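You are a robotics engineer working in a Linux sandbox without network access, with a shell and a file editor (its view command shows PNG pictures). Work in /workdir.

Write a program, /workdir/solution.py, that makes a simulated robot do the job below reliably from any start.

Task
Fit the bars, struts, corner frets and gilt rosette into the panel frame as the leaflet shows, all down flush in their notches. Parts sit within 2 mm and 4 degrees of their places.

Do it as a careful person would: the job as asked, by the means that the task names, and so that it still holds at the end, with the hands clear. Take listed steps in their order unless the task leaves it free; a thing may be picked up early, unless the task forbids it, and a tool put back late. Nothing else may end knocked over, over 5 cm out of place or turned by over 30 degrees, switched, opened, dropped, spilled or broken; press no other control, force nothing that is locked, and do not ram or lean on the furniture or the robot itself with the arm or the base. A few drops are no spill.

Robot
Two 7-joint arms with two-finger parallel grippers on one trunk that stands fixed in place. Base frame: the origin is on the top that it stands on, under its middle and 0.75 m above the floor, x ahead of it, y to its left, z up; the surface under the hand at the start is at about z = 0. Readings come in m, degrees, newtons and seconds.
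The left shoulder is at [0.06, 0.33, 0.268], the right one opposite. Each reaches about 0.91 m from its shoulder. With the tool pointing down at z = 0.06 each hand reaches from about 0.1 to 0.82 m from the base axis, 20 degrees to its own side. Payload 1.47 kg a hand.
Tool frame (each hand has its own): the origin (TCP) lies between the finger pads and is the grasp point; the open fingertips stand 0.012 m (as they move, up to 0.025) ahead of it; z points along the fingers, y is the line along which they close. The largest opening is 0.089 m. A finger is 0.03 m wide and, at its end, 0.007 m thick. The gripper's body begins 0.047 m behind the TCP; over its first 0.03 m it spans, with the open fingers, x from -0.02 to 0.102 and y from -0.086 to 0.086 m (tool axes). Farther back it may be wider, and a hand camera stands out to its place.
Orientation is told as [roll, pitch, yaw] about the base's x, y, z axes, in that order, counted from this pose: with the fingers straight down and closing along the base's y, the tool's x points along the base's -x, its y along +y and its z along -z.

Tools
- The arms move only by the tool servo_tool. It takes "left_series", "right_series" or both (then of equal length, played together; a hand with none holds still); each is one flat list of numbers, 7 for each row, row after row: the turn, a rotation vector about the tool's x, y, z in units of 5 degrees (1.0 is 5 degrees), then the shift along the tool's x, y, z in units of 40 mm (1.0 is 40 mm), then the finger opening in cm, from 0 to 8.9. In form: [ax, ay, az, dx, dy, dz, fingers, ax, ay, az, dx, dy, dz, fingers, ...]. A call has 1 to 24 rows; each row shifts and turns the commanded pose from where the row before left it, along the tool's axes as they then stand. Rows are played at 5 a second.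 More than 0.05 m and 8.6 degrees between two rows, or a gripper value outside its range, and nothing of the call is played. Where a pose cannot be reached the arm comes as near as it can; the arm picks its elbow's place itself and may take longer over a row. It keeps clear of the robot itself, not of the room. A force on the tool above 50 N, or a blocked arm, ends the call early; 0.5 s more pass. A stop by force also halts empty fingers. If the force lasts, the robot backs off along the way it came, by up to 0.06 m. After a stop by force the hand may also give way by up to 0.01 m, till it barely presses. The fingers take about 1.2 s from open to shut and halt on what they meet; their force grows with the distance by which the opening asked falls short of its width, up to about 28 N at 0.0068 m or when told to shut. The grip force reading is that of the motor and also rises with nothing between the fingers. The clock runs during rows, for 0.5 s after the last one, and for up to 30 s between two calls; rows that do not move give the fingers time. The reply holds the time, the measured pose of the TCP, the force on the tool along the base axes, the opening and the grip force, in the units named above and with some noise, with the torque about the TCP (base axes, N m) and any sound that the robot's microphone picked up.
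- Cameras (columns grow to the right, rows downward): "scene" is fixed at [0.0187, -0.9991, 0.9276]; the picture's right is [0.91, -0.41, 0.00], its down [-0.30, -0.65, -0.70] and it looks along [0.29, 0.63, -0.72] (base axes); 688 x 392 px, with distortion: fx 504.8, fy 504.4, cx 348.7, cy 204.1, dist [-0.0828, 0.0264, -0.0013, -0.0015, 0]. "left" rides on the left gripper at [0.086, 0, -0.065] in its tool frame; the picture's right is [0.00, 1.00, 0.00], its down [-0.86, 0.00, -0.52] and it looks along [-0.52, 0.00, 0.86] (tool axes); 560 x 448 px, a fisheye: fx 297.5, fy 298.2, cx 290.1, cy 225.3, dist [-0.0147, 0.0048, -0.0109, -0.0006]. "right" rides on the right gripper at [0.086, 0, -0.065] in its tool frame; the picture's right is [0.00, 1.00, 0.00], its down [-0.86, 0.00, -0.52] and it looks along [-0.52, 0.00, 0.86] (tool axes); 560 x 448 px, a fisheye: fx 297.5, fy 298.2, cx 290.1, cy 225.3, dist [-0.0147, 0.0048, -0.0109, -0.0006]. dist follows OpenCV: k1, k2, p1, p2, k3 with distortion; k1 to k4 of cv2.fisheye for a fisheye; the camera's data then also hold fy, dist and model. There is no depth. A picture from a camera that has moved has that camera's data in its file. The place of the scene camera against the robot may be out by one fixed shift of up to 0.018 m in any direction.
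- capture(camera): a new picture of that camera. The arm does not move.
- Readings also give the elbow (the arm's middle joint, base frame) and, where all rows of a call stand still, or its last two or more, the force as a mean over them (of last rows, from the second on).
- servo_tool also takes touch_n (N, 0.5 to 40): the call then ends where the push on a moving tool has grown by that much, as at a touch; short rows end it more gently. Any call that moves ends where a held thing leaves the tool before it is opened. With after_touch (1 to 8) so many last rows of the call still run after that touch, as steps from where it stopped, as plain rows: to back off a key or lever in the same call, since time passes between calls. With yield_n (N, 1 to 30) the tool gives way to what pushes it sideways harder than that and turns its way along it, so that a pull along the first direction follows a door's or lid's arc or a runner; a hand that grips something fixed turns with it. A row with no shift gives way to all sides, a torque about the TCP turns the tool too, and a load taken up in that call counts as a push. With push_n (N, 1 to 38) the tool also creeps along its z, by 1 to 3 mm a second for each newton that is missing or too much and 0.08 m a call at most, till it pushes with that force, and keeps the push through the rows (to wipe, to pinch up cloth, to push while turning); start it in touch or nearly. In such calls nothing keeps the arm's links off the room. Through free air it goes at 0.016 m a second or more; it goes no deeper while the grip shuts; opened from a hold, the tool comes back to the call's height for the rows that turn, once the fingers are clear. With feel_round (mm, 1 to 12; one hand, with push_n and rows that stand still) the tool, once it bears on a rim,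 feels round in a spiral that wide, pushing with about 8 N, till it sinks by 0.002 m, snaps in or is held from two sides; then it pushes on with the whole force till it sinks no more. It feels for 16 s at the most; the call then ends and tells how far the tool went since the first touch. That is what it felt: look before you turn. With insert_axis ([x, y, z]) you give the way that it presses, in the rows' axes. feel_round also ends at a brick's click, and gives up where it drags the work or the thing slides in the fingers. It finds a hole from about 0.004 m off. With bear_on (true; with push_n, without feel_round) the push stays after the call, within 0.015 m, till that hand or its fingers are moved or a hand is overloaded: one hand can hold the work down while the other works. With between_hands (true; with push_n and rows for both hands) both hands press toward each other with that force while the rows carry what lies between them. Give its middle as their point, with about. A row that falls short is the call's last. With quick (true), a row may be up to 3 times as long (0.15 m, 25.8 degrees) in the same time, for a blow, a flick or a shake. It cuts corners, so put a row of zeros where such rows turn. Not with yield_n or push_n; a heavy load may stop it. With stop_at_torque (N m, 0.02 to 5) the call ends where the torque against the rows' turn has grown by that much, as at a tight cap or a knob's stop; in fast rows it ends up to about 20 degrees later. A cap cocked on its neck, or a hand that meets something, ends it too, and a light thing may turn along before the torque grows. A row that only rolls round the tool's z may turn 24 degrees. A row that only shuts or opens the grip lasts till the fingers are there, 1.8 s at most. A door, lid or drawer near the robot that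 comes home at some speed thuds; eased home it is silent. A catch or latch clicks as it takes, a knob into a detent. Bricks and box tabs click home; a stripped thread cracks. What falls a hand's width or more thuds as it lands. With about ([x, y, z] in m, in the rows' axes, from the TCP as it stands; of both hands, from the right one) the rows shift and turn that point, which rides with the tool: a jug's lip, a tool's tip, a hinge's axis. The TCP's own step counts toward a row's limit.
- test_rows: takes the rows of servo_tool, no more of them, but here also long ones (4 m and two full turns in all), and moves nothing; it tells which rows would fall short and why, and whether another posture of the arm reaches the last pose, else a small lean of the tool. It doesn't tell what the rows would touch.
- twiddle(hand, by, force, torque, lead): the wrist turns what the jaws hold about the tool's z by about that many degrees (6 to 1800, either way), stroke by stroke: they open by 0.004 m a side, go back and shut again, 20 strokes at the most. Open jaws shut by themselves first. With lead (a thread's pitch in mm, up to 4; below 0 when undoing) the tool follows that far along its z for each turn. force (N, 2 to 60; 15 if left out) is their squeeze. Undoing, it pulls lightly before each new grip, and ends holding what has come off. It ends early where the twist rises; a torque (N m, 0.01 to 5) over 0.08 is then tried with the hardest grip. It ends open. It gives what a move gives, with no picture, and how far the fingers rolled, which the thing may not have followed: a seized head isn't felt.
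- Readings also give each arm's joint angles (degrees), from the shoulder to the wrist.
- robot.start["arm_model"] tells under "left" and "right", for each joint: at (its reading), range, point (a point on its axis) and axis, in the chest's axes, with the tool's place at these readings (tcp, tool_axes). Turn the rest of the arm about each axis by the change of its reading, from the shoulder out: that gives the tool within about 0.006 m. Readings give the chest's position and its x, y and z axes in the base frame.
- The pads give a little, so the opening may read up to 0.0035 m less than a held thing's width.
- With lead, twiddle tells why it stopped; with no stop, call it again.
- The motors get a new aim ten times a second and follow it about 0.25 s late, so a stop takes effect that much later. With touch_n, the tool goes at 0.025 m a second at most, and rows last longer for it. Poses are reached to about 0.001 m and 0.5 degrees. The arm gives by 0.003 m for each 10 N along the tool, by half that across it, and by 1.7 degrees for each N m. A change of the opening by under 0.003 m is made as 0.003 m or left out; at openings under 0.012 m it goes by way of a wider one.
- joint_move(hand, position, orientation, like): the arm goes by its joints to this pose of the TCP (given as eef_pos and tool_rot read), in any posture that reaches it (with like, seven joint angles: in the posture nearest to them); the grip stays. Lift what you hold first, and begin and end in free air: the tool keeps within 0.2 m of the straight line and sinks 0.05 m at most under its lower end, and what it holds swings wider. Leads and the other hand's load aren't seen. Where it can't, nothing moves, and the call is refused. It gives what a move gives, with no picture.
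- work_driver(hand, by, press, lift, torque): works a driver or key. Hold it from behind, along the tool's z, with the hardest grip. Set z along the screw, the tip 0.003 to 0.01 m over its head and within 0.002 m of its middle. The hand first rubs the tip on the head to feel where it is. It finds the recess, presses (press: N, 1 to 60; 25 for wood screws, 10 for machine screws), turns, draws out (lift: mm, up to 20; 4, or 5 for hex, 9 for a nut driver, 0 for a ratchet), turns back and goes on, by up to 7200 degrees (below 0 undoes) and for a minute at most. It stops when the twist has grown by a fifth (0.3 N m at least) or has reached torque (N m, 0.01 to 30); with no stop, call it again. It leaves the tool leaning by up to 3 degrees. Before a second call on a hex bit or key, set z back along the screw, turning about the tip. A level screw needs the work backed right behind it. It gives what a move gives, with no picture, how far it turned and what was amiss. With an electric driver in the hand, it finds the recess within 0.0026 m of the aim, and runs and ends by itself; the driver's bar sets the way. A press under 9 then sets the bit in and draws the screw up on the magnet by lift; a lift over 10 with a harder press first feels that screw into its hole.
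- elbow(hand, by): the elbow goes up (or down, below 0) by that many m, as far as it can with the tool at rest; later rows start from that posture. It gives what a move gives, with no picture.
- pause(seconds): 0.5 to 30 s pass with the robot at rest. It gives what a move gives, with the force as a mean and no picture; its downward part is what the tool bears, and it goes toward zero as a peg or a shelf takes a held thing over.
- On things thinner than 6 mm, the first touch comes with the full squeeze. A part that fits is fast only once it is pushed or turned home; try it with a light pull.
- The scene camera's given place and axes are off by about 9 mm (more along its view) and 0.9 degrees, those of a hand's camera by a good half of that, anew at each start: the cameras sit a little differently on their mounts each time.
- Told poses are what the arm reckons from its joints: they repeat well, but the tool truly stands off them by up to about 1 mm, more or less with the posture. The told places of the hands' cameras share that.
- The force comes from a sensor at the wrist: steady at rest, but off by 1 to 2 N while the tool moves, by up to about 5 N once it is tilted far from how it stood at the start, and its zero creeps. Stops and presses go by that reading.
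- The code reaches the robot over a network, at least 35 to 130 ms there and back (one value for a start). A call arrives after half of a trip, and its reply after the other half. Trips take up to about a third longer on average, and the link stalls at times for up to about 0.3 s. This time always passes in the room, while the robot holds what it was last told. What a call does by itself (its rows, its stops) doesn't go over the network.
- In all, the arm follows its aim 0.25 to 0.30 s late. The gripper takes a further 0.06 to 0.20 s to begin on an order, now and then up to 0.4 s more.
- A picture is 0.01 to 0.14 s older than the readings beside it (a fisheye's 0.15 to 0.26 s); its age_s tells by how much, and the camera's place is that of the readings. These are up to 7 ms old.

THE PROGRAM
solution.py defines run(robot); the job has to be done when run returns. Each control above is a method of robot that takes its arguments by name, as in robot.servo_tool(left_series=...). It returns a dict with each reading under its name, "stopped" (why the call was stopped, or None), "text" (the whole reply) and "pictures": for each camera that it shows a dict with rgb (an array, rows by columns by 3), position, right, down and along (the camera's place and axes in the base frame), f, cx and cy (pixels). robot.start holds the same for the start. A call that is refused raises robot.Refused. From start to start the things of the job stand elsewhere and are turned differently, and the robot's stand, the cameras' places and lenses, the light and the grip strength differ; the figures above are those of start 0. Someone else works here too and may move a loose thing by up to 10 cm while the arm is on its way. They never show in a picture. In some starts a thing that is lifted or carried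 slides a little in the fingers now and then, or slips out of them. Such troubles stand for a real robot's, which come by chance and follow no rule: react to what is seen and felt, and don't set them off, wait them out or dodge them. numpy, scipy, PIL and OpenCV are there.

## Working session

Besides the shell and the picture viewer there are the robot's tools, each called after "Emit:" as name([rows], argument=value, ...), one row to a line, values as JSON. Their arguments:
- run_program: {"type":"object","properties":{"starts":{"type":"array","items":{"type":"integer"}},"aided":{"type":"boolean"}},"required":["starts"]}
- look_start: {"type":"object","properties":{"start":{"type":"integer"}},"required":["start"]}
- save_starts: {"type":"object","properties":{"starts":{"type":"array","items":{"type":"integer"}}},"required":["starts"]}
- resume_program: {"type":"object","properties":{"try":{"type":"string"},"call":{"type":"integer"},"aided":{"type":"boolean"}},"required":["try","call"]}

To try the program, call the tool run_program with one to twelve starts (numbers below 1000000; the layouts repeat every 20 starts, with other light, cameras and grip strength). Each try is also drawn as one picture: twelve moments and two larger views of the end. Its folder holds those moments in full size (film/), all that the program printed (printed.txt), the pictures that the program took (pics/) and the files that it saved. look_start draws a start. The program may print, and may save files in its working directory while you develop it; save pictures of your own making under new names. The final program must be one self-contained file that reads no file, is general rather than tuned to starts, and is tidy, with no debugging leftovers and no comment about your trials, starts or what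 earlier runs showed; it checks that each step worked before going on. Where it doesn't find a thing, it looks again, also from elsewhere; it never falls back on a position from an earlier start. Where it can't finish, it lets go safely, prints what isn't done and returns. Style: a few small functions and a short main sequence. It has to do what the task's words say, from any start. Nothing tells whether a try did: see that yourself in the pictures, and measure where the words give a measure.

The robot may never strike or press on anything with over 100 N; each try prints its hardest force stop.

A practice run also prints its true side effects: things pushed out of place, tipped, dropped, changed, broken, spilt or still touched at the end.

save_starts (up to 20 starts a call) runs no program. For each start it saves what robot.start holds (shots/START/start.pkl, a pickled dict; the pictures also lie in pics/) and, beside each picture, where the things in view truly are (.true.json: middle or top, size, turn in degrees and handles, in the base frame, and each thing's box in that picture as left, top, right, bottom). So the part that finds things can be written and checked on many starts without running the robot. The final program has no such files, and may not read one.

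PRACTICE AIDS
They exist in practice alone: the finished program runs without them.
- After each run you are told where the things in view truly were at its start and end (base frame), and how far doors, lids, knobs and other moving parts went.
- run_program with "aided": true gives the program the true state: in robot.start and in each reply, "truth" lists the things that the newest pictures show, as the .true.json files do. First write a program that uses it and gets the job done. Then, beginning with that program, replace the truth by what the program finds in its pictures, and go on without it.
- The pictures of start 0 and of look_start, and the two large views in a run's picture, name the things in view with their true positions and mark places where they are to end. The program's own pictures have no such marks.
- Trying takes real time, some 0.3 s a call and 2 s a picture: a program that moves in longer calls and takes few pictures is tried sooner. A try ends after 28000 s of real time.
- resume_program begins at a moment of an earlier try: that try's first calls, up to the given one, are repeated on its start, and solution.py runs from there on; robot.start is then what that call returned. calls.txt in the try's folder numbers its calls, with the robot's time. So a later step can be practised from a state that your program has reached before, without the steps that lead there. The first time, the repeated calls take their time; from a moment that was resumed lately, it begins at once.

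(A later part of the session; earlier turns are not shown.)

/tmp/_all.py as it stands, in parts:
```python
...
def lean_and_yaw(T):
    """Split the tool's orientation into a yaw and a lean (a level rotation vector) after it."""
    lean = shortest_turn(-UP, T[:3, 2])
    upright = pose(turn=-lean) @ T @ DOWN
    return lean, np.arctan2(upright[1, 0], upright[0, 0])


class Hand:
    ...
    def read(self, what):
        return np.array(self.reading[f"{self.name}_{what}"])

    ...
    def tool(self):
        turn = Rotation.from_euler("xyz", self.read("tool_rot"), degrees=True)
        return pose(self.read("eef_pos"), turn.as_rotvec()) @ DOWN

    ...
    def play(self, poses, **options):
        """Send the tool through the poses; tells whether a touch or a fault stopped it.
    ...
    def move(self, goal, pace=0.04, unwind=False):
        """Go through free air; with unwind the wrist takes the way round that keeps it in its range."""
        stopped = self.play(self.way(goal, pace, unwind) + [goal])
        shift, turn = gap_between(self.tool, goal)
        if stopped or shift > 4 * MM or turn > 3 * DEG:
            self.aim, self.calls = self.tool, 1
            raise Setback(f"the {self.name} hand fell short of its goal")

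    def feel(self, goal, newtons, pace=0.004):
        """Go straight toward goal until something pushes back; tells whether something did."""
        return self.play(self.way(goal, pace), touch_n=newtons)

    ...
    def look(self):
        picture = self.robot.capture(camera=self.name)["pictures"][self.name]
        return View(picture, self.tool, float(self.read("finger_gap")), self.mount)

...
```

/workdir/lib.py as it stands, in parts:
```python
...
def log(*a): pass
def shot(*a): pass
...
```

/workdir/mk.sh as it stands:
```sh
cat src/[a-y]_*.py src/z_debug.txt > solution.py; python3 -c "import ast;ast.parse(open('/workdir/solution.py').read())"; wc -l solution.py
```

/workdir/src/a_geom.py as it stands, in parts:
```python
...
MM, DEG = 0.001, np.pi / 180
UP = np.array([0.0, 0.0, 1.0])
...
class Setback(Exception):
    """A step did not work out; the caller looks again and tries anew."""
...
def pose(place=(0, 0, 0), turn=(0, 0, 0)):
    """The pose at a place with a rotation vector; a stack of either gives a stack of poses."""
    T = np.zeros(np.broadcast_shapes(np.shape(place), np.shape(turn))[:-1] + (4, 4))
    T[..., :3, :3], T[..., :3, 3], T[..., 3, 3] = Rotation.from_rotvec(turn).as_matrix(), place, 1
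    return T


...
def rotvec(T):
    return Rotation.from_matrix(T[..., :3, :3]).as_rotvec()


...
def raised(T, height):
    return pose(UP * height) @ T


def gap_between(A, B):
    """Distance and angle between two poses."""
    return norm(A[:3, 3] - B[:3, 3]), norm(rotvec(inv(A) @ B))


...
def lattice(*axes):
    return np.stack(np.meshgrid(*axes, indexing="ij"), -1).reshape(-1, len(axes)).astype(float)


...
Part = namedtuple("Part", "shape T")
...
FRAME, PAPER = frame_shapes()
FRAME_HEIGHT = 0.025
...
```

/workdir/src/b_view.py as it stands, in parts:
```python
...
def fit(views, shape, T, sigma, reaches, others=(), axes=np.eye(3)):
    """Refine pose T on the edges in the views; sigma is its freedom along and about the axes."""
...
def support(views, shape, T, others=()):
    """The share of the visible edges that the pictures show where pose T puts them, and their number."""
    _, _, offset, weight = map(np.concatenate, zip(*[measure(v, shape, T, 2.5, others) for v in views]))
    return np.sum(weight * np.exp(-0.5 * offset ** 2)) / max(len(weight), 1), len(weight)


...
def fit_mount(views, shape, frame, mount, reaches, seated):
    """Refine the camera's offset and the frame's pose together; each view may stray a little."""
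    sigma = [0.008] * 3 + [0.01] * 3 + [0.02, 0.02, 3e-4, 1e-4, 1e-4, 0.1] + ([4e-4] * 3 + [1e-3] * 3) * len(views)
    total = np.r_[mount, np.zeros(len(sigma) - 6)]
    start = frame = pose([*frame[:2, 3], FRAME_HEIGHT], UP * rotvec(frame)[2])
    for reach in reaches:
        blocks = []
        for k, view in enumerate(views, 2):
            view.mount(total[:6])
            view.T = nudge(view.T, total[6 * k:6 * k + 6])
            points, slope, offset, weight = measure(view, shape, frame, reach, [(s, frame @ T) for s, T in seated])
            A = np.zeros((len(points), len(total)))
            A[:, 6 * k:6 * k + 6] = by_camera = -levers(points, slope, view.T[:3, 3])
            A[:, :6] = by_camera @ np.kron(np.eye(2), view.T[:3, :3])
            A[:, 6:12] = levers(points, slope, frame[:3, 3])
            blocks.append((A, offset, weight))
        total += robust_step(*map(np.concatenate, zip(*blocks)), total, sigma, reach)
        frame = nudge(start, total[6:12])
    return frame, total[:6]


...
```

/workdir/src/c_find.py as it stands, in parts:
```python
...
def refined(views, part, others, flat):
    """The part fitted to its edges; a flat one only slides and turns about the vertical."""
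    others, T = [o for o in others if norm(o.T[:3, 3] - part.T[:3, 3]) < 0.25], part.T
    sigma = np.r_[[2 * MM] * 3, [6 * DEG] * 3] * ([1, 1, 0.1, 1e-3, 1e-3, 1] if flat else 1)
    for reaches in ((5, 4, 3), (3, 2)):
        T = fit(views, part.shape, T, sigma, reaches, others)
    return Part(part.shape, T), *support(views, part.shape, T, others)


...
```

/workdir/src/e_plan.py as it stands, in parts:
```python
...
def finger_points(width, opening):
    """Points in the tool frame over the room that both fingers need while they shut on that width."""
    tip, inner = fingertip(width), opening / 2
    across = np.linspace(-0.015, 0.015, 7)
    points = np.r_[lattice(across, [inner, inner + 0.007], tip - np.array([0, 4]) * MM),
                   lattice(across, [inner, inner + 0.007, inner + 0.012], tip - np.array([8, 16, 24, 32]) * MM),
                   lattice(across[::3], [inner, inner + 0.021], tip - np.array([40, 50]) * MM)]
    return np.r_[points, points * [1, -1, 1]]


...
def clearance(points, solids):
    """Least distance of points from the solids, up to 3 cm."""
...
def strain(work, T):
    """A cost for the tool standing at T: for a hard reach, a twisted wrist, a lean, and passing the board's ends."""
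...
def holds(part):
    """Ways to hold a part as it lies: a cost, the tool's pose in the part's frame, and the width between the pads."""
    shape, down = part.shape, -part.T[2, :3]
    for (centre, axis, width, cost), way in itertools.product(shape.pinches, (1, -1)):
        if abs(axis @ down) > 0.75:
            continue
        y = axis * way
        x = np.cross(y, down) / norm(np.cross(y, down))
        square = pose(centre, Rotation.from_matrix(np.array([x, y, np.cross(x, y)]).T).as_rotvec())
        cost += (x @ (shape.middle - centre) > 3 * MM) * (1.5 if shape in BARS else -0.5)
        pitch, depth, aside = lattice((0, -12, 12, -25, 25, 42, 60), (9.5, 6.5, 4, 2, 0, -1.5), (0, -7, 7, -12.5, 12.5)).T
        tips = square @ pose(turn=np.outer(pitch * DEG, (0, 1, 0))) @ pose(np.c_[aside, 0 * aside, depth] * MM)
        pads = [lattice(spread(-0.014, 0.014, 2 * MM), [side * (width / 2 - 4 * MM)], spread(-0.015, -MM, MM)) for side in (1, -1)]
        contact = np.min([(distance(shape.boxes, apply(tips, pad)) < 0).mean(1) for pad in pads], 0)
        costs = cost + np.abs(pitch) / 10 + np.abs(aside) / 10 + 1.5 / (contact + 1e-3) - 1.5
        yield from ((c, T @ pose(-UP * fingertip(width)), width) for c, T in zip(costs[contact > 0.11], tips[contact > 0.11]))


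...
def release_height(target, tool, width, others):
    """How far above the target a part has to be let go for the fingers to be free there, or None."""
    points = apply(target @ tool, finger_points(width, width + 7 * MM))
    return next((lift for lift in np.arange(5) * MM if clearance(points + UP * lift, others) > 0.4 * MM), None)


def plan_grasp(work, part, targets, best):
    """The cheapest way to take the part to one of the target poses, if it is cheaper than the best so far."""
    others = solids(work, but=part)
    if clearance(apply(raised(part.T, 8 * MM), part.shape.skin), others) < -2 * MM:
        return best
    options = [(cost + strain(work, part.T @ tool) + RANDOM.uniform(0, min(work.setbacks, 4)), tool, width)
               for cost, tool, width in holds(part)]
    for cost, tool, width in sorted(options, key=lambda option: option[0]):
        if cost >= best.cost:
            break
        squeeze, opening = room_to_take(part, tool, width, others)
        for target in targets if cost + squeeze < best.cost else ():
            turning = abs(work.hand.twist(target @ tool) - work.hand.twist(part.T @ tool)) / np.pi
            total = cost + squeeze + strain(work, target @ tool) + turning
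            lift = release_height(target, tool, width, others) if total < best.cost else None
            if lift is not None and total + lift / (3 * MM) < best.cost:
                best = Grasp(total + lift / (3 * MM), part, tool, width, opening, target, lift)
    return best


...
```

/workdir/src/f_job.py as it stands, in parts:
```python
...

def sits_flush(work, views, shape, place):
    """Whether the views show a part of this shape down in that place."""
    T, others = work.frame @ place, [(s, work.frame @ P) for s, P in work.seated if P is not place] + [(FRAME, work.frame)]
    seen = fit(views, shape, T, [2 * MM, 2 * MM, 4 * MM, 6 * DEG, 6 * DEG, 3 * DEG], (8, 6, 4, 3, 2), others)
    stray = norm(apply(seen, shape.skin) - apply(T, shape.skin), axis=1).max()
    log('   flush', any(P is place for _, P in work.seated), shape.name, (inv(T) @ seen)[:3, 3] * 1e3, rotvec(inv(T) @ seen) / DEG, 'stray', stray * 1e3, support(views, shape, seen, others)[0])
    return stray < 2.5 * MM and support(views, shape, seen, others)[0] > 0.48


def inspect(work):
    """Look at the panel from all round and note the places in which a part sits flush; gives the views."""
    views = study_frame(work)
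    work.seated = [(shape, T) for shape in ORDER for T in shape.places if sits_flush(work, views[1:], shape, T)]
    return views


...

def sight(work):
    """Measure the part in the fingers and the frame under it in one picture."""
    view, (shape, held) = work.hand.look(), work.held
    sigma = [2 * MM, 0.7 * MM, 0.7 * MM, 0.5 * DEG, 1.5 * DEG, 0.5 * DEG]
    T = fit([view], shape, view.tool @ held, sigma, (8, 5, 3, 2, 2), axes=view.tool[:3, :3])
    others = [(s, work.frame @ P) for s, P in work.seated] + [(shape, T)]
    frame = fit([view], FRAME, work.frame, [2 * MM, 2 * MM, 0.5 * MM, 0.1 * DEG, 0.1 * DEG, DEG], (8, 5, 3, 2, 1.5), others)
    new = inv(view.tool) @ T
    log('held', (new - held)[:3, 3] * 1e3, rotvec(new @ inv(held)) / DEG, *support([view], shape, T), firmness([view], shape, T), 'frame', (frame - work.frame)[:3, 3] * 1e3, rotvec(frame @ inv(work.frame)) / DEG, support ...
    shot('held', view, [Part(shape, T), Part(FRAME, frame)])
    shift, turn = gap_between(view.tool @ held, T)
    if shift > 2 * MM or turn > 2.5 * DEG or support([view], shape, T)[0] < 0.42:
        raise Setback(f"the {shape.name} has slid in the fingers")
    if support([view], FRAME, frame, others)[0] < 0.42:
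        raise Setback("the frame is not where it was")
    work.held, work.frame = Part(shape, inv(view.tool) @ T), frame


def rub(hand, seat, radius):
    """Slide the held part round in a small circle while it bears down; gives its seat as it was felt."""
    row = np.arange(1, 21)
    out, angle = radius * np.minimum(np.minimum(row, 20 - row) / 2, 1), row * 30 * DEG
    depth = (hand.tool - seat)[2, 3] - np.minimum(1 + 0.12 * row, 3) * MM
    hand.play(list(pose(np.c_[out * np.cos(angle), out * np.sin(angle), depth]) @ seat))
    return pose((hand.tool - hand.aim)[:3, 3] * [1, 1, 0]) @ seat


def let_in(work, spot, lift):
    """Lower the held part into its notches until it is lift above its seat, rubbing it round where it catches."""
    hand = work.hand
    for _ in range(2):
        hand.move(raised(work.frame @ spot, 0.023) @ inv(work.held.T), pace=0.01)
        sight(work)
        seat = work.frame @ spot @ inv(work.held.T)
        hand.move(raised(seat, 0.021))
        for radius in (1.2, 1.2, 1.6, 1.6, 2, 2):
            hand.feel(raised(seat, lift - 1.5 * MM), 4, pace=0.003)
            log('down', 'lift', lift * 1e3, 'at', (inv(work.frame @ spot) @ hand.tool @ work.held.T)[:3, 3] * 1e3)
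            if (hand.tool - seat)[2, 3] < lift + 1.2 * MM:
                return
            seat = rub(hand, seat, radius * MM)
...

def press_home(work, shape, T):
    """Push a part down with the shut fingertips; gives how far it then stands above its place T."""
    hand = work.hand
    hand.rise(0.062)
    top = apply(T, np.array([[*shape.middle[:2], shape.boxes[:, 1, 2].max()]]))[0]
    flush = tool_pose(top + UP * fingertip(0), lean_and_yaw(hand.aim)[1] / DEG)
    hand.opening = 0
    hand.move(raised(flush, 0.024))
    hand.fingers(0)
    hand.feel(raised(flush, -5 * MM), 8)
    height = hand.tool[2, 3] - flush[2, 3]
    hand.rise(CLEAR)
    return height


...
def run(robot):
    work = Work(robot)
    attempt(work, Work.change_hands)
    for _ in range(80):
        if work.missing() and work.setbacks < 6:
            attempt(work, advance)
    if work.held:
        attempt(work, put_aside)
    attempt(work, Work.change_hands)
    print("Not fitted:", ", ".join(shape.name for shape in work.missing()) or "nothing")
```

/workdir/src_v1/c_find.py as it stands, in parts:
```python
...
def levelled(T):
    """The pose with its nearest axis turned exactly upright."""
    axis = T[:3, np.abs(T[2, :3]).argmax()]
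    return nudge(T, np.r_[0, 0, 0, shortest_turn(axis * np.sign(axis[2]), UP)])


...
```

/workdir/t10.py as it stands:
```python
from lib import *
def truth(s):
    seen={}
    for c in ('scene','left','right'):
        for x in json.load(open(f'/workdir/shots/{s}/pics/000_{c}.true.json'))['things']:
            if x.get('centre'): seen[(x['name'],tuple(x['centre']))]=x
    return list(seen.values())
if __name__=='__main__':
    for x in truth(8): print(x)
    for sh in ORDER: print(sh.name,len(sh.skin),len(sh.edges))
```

```bash
cd /workdir && python3 - <<'E'
p='src/e_plan.py'; s=open(p).read()
s=s.replace("""                   lattice(across[::3], [inner, inner + 0.021]""","""                   lattice(across[::6], [inner, inner + 0.007], tip - np.arange(2, 24, 2) * MM),
                   lattice(across[::3], [inner, inner + 0.021]""")
s=s.replace("np.arange(5) * MM if","np.arange(6) * MM if")
s=s.replace("(9.5, 6.5, 4, 2, 0, -1.5), (0,","(9.5, 6.5, 4, 2, 0), (0,")
open(p,'w').write(s)

p='src/a_geom.py'; s=open(p).read()
s=s.replace('''def gap_between(''','''def levelled(T, height):
    """The upright pose at that height nearest to T."""
    return pose([*T[:2, 3], height], UP * np.arctan2(T[1, 0], T[0, 0]))


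def gap_between(''')
open(p,'w').write(s)

p='src/b_view.py'; s=open(p).read()
s=s.replace("start = frame = pose([*frame[:2, 3], FRAME_HEIGHT], UP * rotvec(frame)[2])","start = frame = levelled(frame, FRAME_HEIGHT)")
s=s.replace("    return frame, total[:6]\n","    return levelled(frame, FRAME_HEIGHT), total[:6]\n")
s=s.replace("[0.02, 0.02, 3e-4, 1e-4, 1e-4, 0.1]","[0.02, 0.02, 1e-5, 1e-5, 1e-5, 0.1]")
open(p,'w').write(s)

p='src/c_find.py'; s=open(p).read()
s=s.replace("([1, 1, 0.1, 1e-3, 1e-3, 1] if flat else 1)","([1, 1, 1e-3, 1e-4, 1e-4, 1] if flat else 1)")
open(p,'w').write(s)

p='src/f_job.py'; s=open(p).read()
a=s.index('def sits_flush'); b=s.index('def inspect')
s=s[:a]+'''def sits_flush(work, views, shape, place):
    """Whether the edges of a part down in that place show nearly as well as those of the frame."""
    others = [(s, work.frame @ T) for s, T in work.seated if T is not place]
    usual = support(views, FRAME, work.frame, others)[0]
    others.append((FRAME, work.frame))
    seen = fit(views, shape, work.frame @ place, [0.7 * MM, 0.7 * MM, 0.3 * MM, 1e-5, 1e-5, 0.5 * DEG], (4, 3, 2), others)
    noted = any(T is place for _, T in work.seated)
    log('   flush', noted, shape.name, (inv(work.frame @ place) @ seen)[:3, 3] * 1e3, 'ratio', support(views, shape, seen, others)[0] / usual)
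    return support(views, shape, seen, others)[0] > (0.7 if noted else 0.83) * usual


'''+s[b:]
a=s.index('def sight'); b=s.index('def press_home')
s=s[:a]+'''def sight(work):
    """Measure the frame and the part in the fingers in one picture; the frame's known height corrects the camera."""
    view, (shape, held) = work.hand.look(), work.held
    others = [(s, work.frame @ T) for s, T in work.seated] + [(shape, view.tool @ held)]
    seen = fit([view], FRAME, work.frame, [2 * MM, 2 * MM, MM, 0.1 * DEG, 0.1 * DEG, DEG], (8, 5, 3, 2, 1.5), others)
    frame = levelled(seen, FRAME_HEIGHT)
    view.T = frame @ inv(seen) @ view.T
    sigma = [2 * MM, 0.7 * MM, 0.4 * MM, 0.5 * DEG, 1.5 * DEG, 0.5 * DEG]
    T = fit([view], shape, view.tool @ held, sigma, (8, 5, 3, 2, 2), axes=view.tool[:3, :3])
    new = inv(view.tool) @ T
    log('held', (new - held)[:3, 3] * 1e3, rotvec(new @ inv(held)) / DEG, *support([view], shape, T), 'frame', (seen - work.frame)[:3, 3] * 1e3, rotvec(seen @ inv(work.frame)) / DEG, support([view], FRAME, frame, others)[0])
    shot('held', view, [Part(shape, T), Part(FRAME, frame)])
    shift, turn = gap_between(view.tool @ held, T)
    if shift > 2.5 * MM or turn > 2.5 * DEG or support([view], shape, T)[0] < 0.38:
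        raise Setback(f"the {shape.name} has slid in the fingers")
    if support([view], FRAME, frame, others)[0] < 0.42:
        raise Setback("the frame is not where it was")
    work.held, work.frame = Part(shape, inv(view.tool) @ T), frame


def rub(hand, seat, radius):
    """Slide the held part round in a small circle while it bears down; where it sinks, its seat is there."""
    row, height = np.arange(1, 21), (hand.tool - seat)[2, 3]
    out, angle = radius * np.minimum(np.minimum(row, 20 - row) / 2, 1), row * 30 * DEG
    depth = height - np.minimum(1 + 0.12 * row, 3) * MM
    hand.play(list(pose(np.c_[out * np.cos(angle), out * np.sin(angle), depth]) @ seat))
    sunk = hand.read("ft_force")[2] < 3
    log('   rubbed', (inv(seat) @ hand.tool)[:3, 3] * 1e3, 'cmd', depth[-1] * 1e3, hand.read("ft_force"))
    return pose((hand.tool - hand.aim)[:3, 3] * [sunk, sunk, 0]) @ seat


def let_in(work, spot, lift):
    """Lower the held part into its notches until it is lift above its seat, rubbing it round where it catches.

    A part that is well in is never drawn up again, as it could take its neighbours along.
    """
    hand = work.hand
    for _ in range(3):
        hand.move(raised(work.frame @ spot, 0.023) @ inv(work.held.T), pace=0.01)
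        sight(work)
        seat = work.frame @ spot @ inv(work.held.T)
        hand.move(raised(seat, 0.021))
        for radius in (0, 1.2, 1.6, 2):
            seat = rub(hand, seat, radius * MM) if radius else seat
            hand.feel(raised(seat, lift - 1.5 * MM), 4, pace=0.003)
            log('down', 'lift', lift * 1e3, 'at', (inv(work.frame @ spot) @ hand.tool @ work.held.T)[:3, 3] * 1e3)
            height = (hand.tool - seat)[2, 3]
            if height < max(lift + 1.4 * MM, 2.5 * MM):
                return
        if height < 6 * MM:
            return
    raise Setback(f"the {work.held.shape.name} does not go in")


'''+s[b:]
s=s.replace("work.setbacks < 6","work.setbacks < 9")
open(p,'w').write(s)
E
sh mk.sh; grep -A1 -E "play 20 " runs/012_start4[46]/log.txt | sed 's/  */ /g' | grep "play 20" | sed 's/.*err/err/' | cut -c1-90 | head -24;  export OMP_NUM_THREADS=1 OPENBLAS_NUM_THREADS=1; (C=5 python3 t13.py 8,0,3 > /tmp/a &  C=9 python3 t13.py 7,12,14,18,19 > /tmp/b; wait); cat /tmp/a /tmp/b | cut -c1-150
```

```text
1080 solution.py
err [ 0.01 -0.54 -0.16] [-0.1 0.1 0.36] F [-0.1 -0.3 0. ] [ 0.05 -0.01 0.01] 0.024 66.4 
err [0.13 0.39 1.1 ] [-0.02 -0.33 0.03] F [ 0.9 -0.4 0.5] [-0.01 0. -0.03] 0.012 136.8 
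err [-0.42 0.1 0.2 ] [-0.32 0.05 -0.01] F [-1.8 0.4 -0.4] [ 0.01 -0.03 -0.01] 0.012 248.1 
err [-0.01 -0.25 0.7 ] [ 0.08 -0.15 -0. ] F [-2.8 0.5 0.2] [0. 0. 0.] 0.012 254.1 
err [0.2 0.3 2.8] [0.08 0.35 0.1 ] F [-3.1 -1.8 5.4] [-0.02 0.2 0. ] 0.012 260.1 
err [ 0.2 -0.1 2. ] [0.28 0.05 0.1 ] F [-2.9 0. 9.4] [-0.04 0.2 -0.03] 0.012 265.8 
err [-0.47 0.29 0.7 ] [-0.33 -0.31 0.02] F [-1.1 0. 0.2] [ 0.03 0.02 -0.01] 0.012 299.7 
err [-0.04 -0.25 0.3 ] [ 0.07 0.09 -0.07] F [-0.3 -0.3 0.3] [-0.02 0. -0.03] 0.012 305.6 
err [ 0.08 -0.38 0.4 ] [-0.19 0.1 -0.18] F [ 1.5 -2.1 0.1] [-0.06 -0.05 -0.05] 0.012 336.7
err [-0.17 -0.01 0.4 ] [ 0.18 0.1 -0.06] F [ 0.5 -0.5 0.2] [-0.05 0.01 -0.01] 0.012 367.6 
err [-0.85 1.38 1.7 ] [ 0.45 -0.11 -0.19] F [-1.8 4.3 2.5] [-0.02 0.06 -0.04] 0.0124 473.9
err [-0.6 -0.6 -0.1] [-0.05 0.35 0.2 ] F [-1.3 3.5 -0.2] [ 0.01 0.03 -0.02] 0.0124 479.6 
err [0.6 0. 2.9] [ 0.25 -0.2 -0.05] F [1.4 0.9 5.7] [0.09 0.11 0.09] 0.0124 485.5 
err [-0.2 -0.1 2.5] [-0.25 0.26 0.04] F [0.9 0.8 9.8] [-0.1 0.09 0.11] 0.0124 491.1 
err [ 0.1 -0.1 3. ] [ 0.05 -0.11 0.11] F [0.7 0. 9.4] [-0.21 0.08 0.04] 0.0124 496.7 
err [-0.1 0.3 2.7] [-0.05 0.07 -0.07] F [-0.2 -0.3 9.2] [-0.14 0.13 0.04] 0.0124 502.3 
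err [-0.29 0.15 0.7 ] [-0.01 0.23 0.01] F [-0.8 3. 0.8] [ 0.01 0.02 -0.01] 0.012 510.4 
err [ 0.6 -0.1 0.7] [ 0.3 -0.22 0.1 ] F [ 2.6 3.1 -0.6] [-0.01 -0.05 0.07] 0.012 516.4 
err [0. 0.4 2.8] [-0. -0.13 -0.03] F [-0.2 2.5 9.1] [-0.15 -0.01 0. ] 0.012 522.0 
err [0. 0.2 2.7] [-0.5 -0.05 0.13] F [-0.4 1.4 13.3] [-0.24 -0.04 0.02] 0.012 527.8 
err [0. 0.4 2.5] [-0.6 -0.14 0.17] F [-1.7 -1.7 11.8] [-0.32 0.04 0.09] 0.012 533.5 
err [ 0.1 -0.3 3.1] [-0. -0.04 -0.07] F [-3.8 -2.6 14.9] [-0.39 0.03 0.17] 0.012 539.3 
err [-0.52 -0.43 -0.33] [0.1 0.1 0.06] F [0.1 0.1 0.6] [ 0. 0.03 -0.02] 0.0237 72.3 
err [ 0.18 -0.12 0.4 ] [ 0.02 0.07 -0.29] F [ 0.4 0.7 -0.2] [0.05 0.06 0.01] 0.0122 269.6 
8 corner fret seat 6.1 w 12 tips [ 0.  23.5  4.5] z [ 0. -0. -1.] open 24 lift 5 lean 0 tilt 0 at [ -13.48 -187.17   -4.71] 15.2
8 corner fret seat 6.3 w 12 tips [ 0.  23.5  4.5] z [-0. -0. -1.] open 24 lift 5 lean 0 tilt 0 at [  13.79 -254.46   -4.63] 8.1
8 corner fret seat 6.9 w 12 tips [ 0.   27.85  2.69] z [ 0.    0.42 -0.91] open 24 lift 5 lean 25 tilt 0 at [ -83.33 -270.21   -4.65] 4.2
8 corner fret seat 7.4 w 12 tips [ 0.  23.5  4.5] z [-0. -0. -1.] open 24 lift 5 lean 0 tilt 0 at [ -16.17 -359.03   -4.69] 2.3
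8 rosette seat 8.1 w 37 tips [-6.7   6.7  13.81] z [-0.41  0.41 -0.81] open 49 lift 0 lean 26 tilt 12 at [ -92.57 -410.24   -8.  ] 1.4
0 corner fret seat 6.1 w 12 tips [ 0.  23.5  4.5] z [-0. -0. -1.] open 24 lift 5 lean 0 tilt 0 at [  22.44 -283.89   -4.6 ] 9.8
0 corner fret seat 6.5 w 12 tips [23.5  0.   4.5] z [ 0. -0. -1.] open 24 lift 5 lean 0 tilt 0 at [  -9.94 -373.     -4.7 ] 4.4
0 corner fret seat 11.3 w 12 tips [-0.   13.98  6.16] z [ 0.   -0.42 -0.91] open 24 lift 3 lean 25 tilt 0 at [-135.5  -212.92   -4.62] 4.0
0 corner fret seat 27.0 w 12 tips [30.5  0.   6.5] z [ 0.53  0.   -0.85] open 24 lift 1 lean 27 tilt 41 at [ 167.19 -275.35   -2.9 ] 1.5
0 rosette seat 6.6 w 37 tips [ 0.42  0.   13.04] z [ 0.21  0.   -0.98] open 49 lift 0 lean 12 tilt 0 at [-137.12 -360.9    -4.76] 1.4
3 corner fret seat 6.4 w 12 tips [27.85  0.    2.69] z [ 0.42  0.   -0.91] open 24 lift 5 lean 25 tilt 0 at [ -60.36 -179.3    -4.21] 9.5
3 corner fret seat 6.4 w 12 tips [ 0.  23.5  4.5] z [-0.  0. -1.] open 24 lift 5 lean 0 tilt 0 at [  21.88 -337.12   -4.24] 6.5
3 corner fret seat 13.8 w 12 tips [-0.   13.08  6.68] z [-0.   -0.59 -0.81] open 24 lift 4 lean 12 tilt 24 at [  23.59 -412.07  -17.08] 3.4
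3 corner fret seat 23.9 w 12 tips [ 9.41  0.   11.43] z [-0.89  0.   -0.45] open 24 lift 4 lean 42 tilt 21 at [ 190.77 -351.52  -15.88] 2.2
7 notched bar seat 14.5 w 12 tips [62.   0.   2.5] z [-0.  0. -1.] open 17 lift 0 lean 0 tilt 0 at [ 37.39 314.77  -4.1 ] 3.2
7 corner fret SHIFT 9.5 w 59 tips [13.12 13.12 -1.5 ] z [-0.27 -0.27 -0.92] open 71 lift 0 lean 0 tilt 23 at [ -77.22 -413.08  -13.47] 3.5
12 corner fret SHIFT 4.2 w 12 tips [-0.   22.15 -1.86] z [-0.   -0.21 -0.98] open 24 lift 0 lean 12 tilt 0 at [ -95.84 -381.38   -4.69] 2.6
14 corner fret SHIFT 1.8 w 12 tips [20.46 -0.   -1.25] z [-0.47 -0.   -0.88] open 24 lift 0 lean 0 tilt 28 at [ -12.48 -411.19  -14.56] 2.5
18 bridging bar seat 17.8 w 12 tips [-15.    0.    0.5] z [ 0.  0. -1.] open 24 lift 0 lean 0 tilt 0 at [-30.69 412.84 -16.19] 1.0
18 corner fret seat 10.0 w 12 tips [23.5  0.   4.5] z [ 0.  0. -1.] open 24 lift 5 lean 0 tilt 0 at [-105.97 -265.02   -4.72] 3.5
19 strut SHIFT 12.9 w 72 tips [ 0.   13.58  0.74] z [-0.    0.21 -0.98] open 84 lift 0 lean 12 tilt 0 at [ 136.89 -112.82   -4.73] 4.5
19 strut SHIFT 18.1 w 12 tips [-31.33  -0.    -0.78] z [ 0.42 -0.   -0.91] open 24 lift 0 lean 25 tilt 0 at [ 133.57 -111.6    -4.51] 8.5
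19 corner fret seat 11.7 w 12 tips [-0.   13.98  6.16] z [-0.   -0.42 -0.91] open 24 lift 3 lean 25 tilt 0 at [-168.54 -333.58   -4.52] 5.1
19 corner fret SHIFT 48.8 w 59 tips [21.21 21.21  7.9 ] z [ 0.63  0.63 -0.44] open 71 lift 0 lean 0 tilt 64 at [  84.24 -399.21    1.37] 3.8
```

```bash
cd /workdir && python3 - <<'E'
p='src/e_plan.py'; s=open(p).read()
s=s.replace("""    return next((lift for lift in np.arange(6) * MM if clearance(points + UP * lift, others) > 0.4 * MM), None)
""","""    free = itertools.takewhile(lambda lift: clearance(points + UP * lift, others) > 0.4 * MM, np.arange(6)[::-1] * MM)
    return min(free, default=None)
""")
s=s.replace("""            total = cost + squeeze + strain(work, target @ tool) + turning
""","""            leaning = norm(lean_and_yaw(target @ tool)[0]) / (8 * DEG)
            total = cost + squeeze + strain(work, target @ tool) + turning + leaning
""")
open(p,'w').write(s)
E
sh mk.sh; export OMP_NUM_THREADS=1 OPENBLAS_NUM_THREADS=1; (C=7.5 python3 t13.py 8,0,3,2 > /tmp/a &  C=7.5 python3 t13.py 7,12,14,18,19 > /tmp/b; wait); cat /tmp/a /tmp/b | sed 's/  */ /g' | cut -c1-150
```

```text
1082 solution.py
8 corner fret seat 10.6 w 12 tips [23.5 0. 4.5] z [ 0. 0. -1.] open 24 lift 5 lean 0 tilt 0 at [ -83.33 -270.21 -4.65] 2.1
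8 rosette seat 12.0 w 37 tips [-7.16 7.16 8.94] z [-0.27 0.27 -0.92] open 49 lift 0 lean 13 tilt 12 at [ -92.57 -410.24 -8. ] 3.0
0 corner fret seat 14.4 w 12 tips [-0. 13.98 6.16] z [ 0. -0.42 -0.91] open 24 lift 3 lean 25 tilt 0 at [-135.5 -212.92 -4.62] 3.9
0 corner fret seat 31.0 w 12 tips [30.5 0. 6.5] z [ 0.53 0. -0.85] open 24 lift 1 lean 27 tilt 41 at [ 167.19 -275.35 -2.9 ] 1.8
0 rosette seat 8.1 w 37 tips [ 0.42 0. 13.04] z [ 0.21 0. -0.98] open 49 lift 0 lean 12 tilt 0 at [-137.12 -360.9 -4.76] 1.5
3 corner fret seat 8.5 w 12 tips [27. 0. 4.5] z [ 0.21 0. -0.98] open 24 lift 4 lean 12 tilt 0 at [ -60.36 -179.3 -4.21] 3.6
3 corner fret seat 18.4 w 12 tips [-0. 13.08 6.68] z [-0. -0.59 -0.81] open 24 lift 4 lean 12 tilt 24 at [ 23.59 -412.07 -17.08] 3.8
3 corner fret SHIFT 19.8 w 59 tips [9.36 9.36 2.59] z [-0.2 -0.2 -0.96] open 71 lift 0 lean 14 tilt 21 at [ 190.77 -351.52 -15.88] 3.1
2 strut seat 7.7 w 12 tips [-12.5 0. -5. ] z [-0. 0. -1.] open 24 lift 0 lean 0 tilt 0 at [ 97.11 -359.51 -4.6 ] 0.4
7 notched bar seat 14.5 w 12 tips [62. 0. 2.5] z [-0. 0. -1.] open 17 lift 0 lean 0 tilt 0 at [ 37.39 314.77 -4.1 ] 3.2
7 corner fret SHIFT 12.4 w 59 tips [13.12 13.12 -1.5 ] z [-0.27 -0.27 -0.92] open 71 lift 0 lean 0 tilt 23 at [ -77.22 -413.08 -13.47] 3.1
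12 corner fret seat 12.2 w 12 tips [-0. 11.32 5.34] z [-0. -0.65 -0.76] open 24 lift 4 lean 5 tilt 41 at [-183.54 -117.79 -16.55] 4.0
12 corner fret SHIFT 5.7 w 12 tips [-0. 22.15 -1.86] z [-0. -0.21 -0.98] open 24 lift 0 lean 12 tilt 0 at [ -95.84 -381.38 -4.69] 2.6
12 rosette seat 8.7 w 37 tips [-7.32 7.32 9.35] z [-0.3 0.3 -0.91] open 49 lift 0 lean 25 tilt 0 at [-153.06 -269.5 -4.66] 1.6
14 strut seat 8.6 w 12 tips [-6.34 0. 1.54] z [ 0.42 0. -0.91] open 24 lift 0 lean 25 tilt 0 at [ 109.62 -182.74 -4.63] 0.5
14 corner fret seat 9.8 w 12 tips [ 0. 27.85 2.69] z [ 0. 0.42 -0.91] open 24 lift 5 lean 25 tilt 0 at [ 75.97 -405.08 -16.38] 2.7
14 corner fret SHIFT 5.3 w 12 tips [20.46 -0. -1.25] z [-0.47 -0. -0.88] open 24 lift 0 lean 0 tilt 28 at [ -12.48 -411.19 -14.56] 2.9
18 bridging bar seat 17.8 w 12 tips [-15. 0. 0.5] z [ 0. 0. -1.] open 24 lift 0 lean 0 tilt 0 at [-30.69 412.84 -16.19] 1.3
18 strut seat 8.4 w 12 tips [11.81 0. -0.06] z [-0.21 0. -0.98] open 24 lift 0 lean 12 tilt 0 at [ 144.92 -281.88 -4.76] 0.5
18 corner fret seat 10.0 w 12 tips [23.5 0. 4.5] z [ 0. 0. -1.] open 24 lift 5 lean 0 tilt 0 at [-105.97 -265.02 -4.72] 2.7
18 rosette seat 9.1 w 37 tips [7.32 7.32 9.35] z [ 0.3 0.3 -0.91] open 49 lift 0 lean 25 tilt 0 at [-115.35 -357. -4.72] 1.6
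19 strut SHIFT 14.4 w 72 tips [ 0. 13.58 0.74] z [-0. 0.21 -0.98] open 84 lift 0 lean 12 tilt 0 at [ 136.89 -112.82 -4.73] 4.5
19 strut SHIFT 18.6 w 72 tips [ -0. -12.5 -2. ] z [ 0. 0. -1.] open 84 lift 0 lean 0 tilt 0 at [ 133.57 -111.6 -4.51] 9.5
19 corner fret SHIFT 3.6 w 12 tips [-0. 22.15 -1.86] z [-0. -0.21 -0.98] open 24 lift 0 lean 12 tilt 0 at [-168.54 -333.58 -4.52] 4.8
19 corner fret SHIFT 56.8 w 59 tips [21.21 21.21 7.9 ] z [ 0.63 0.63 -0.44] open 71 lift 0 lean 0 tilt 64 at [ 84.24 -399.21 1.37] 3.8
```

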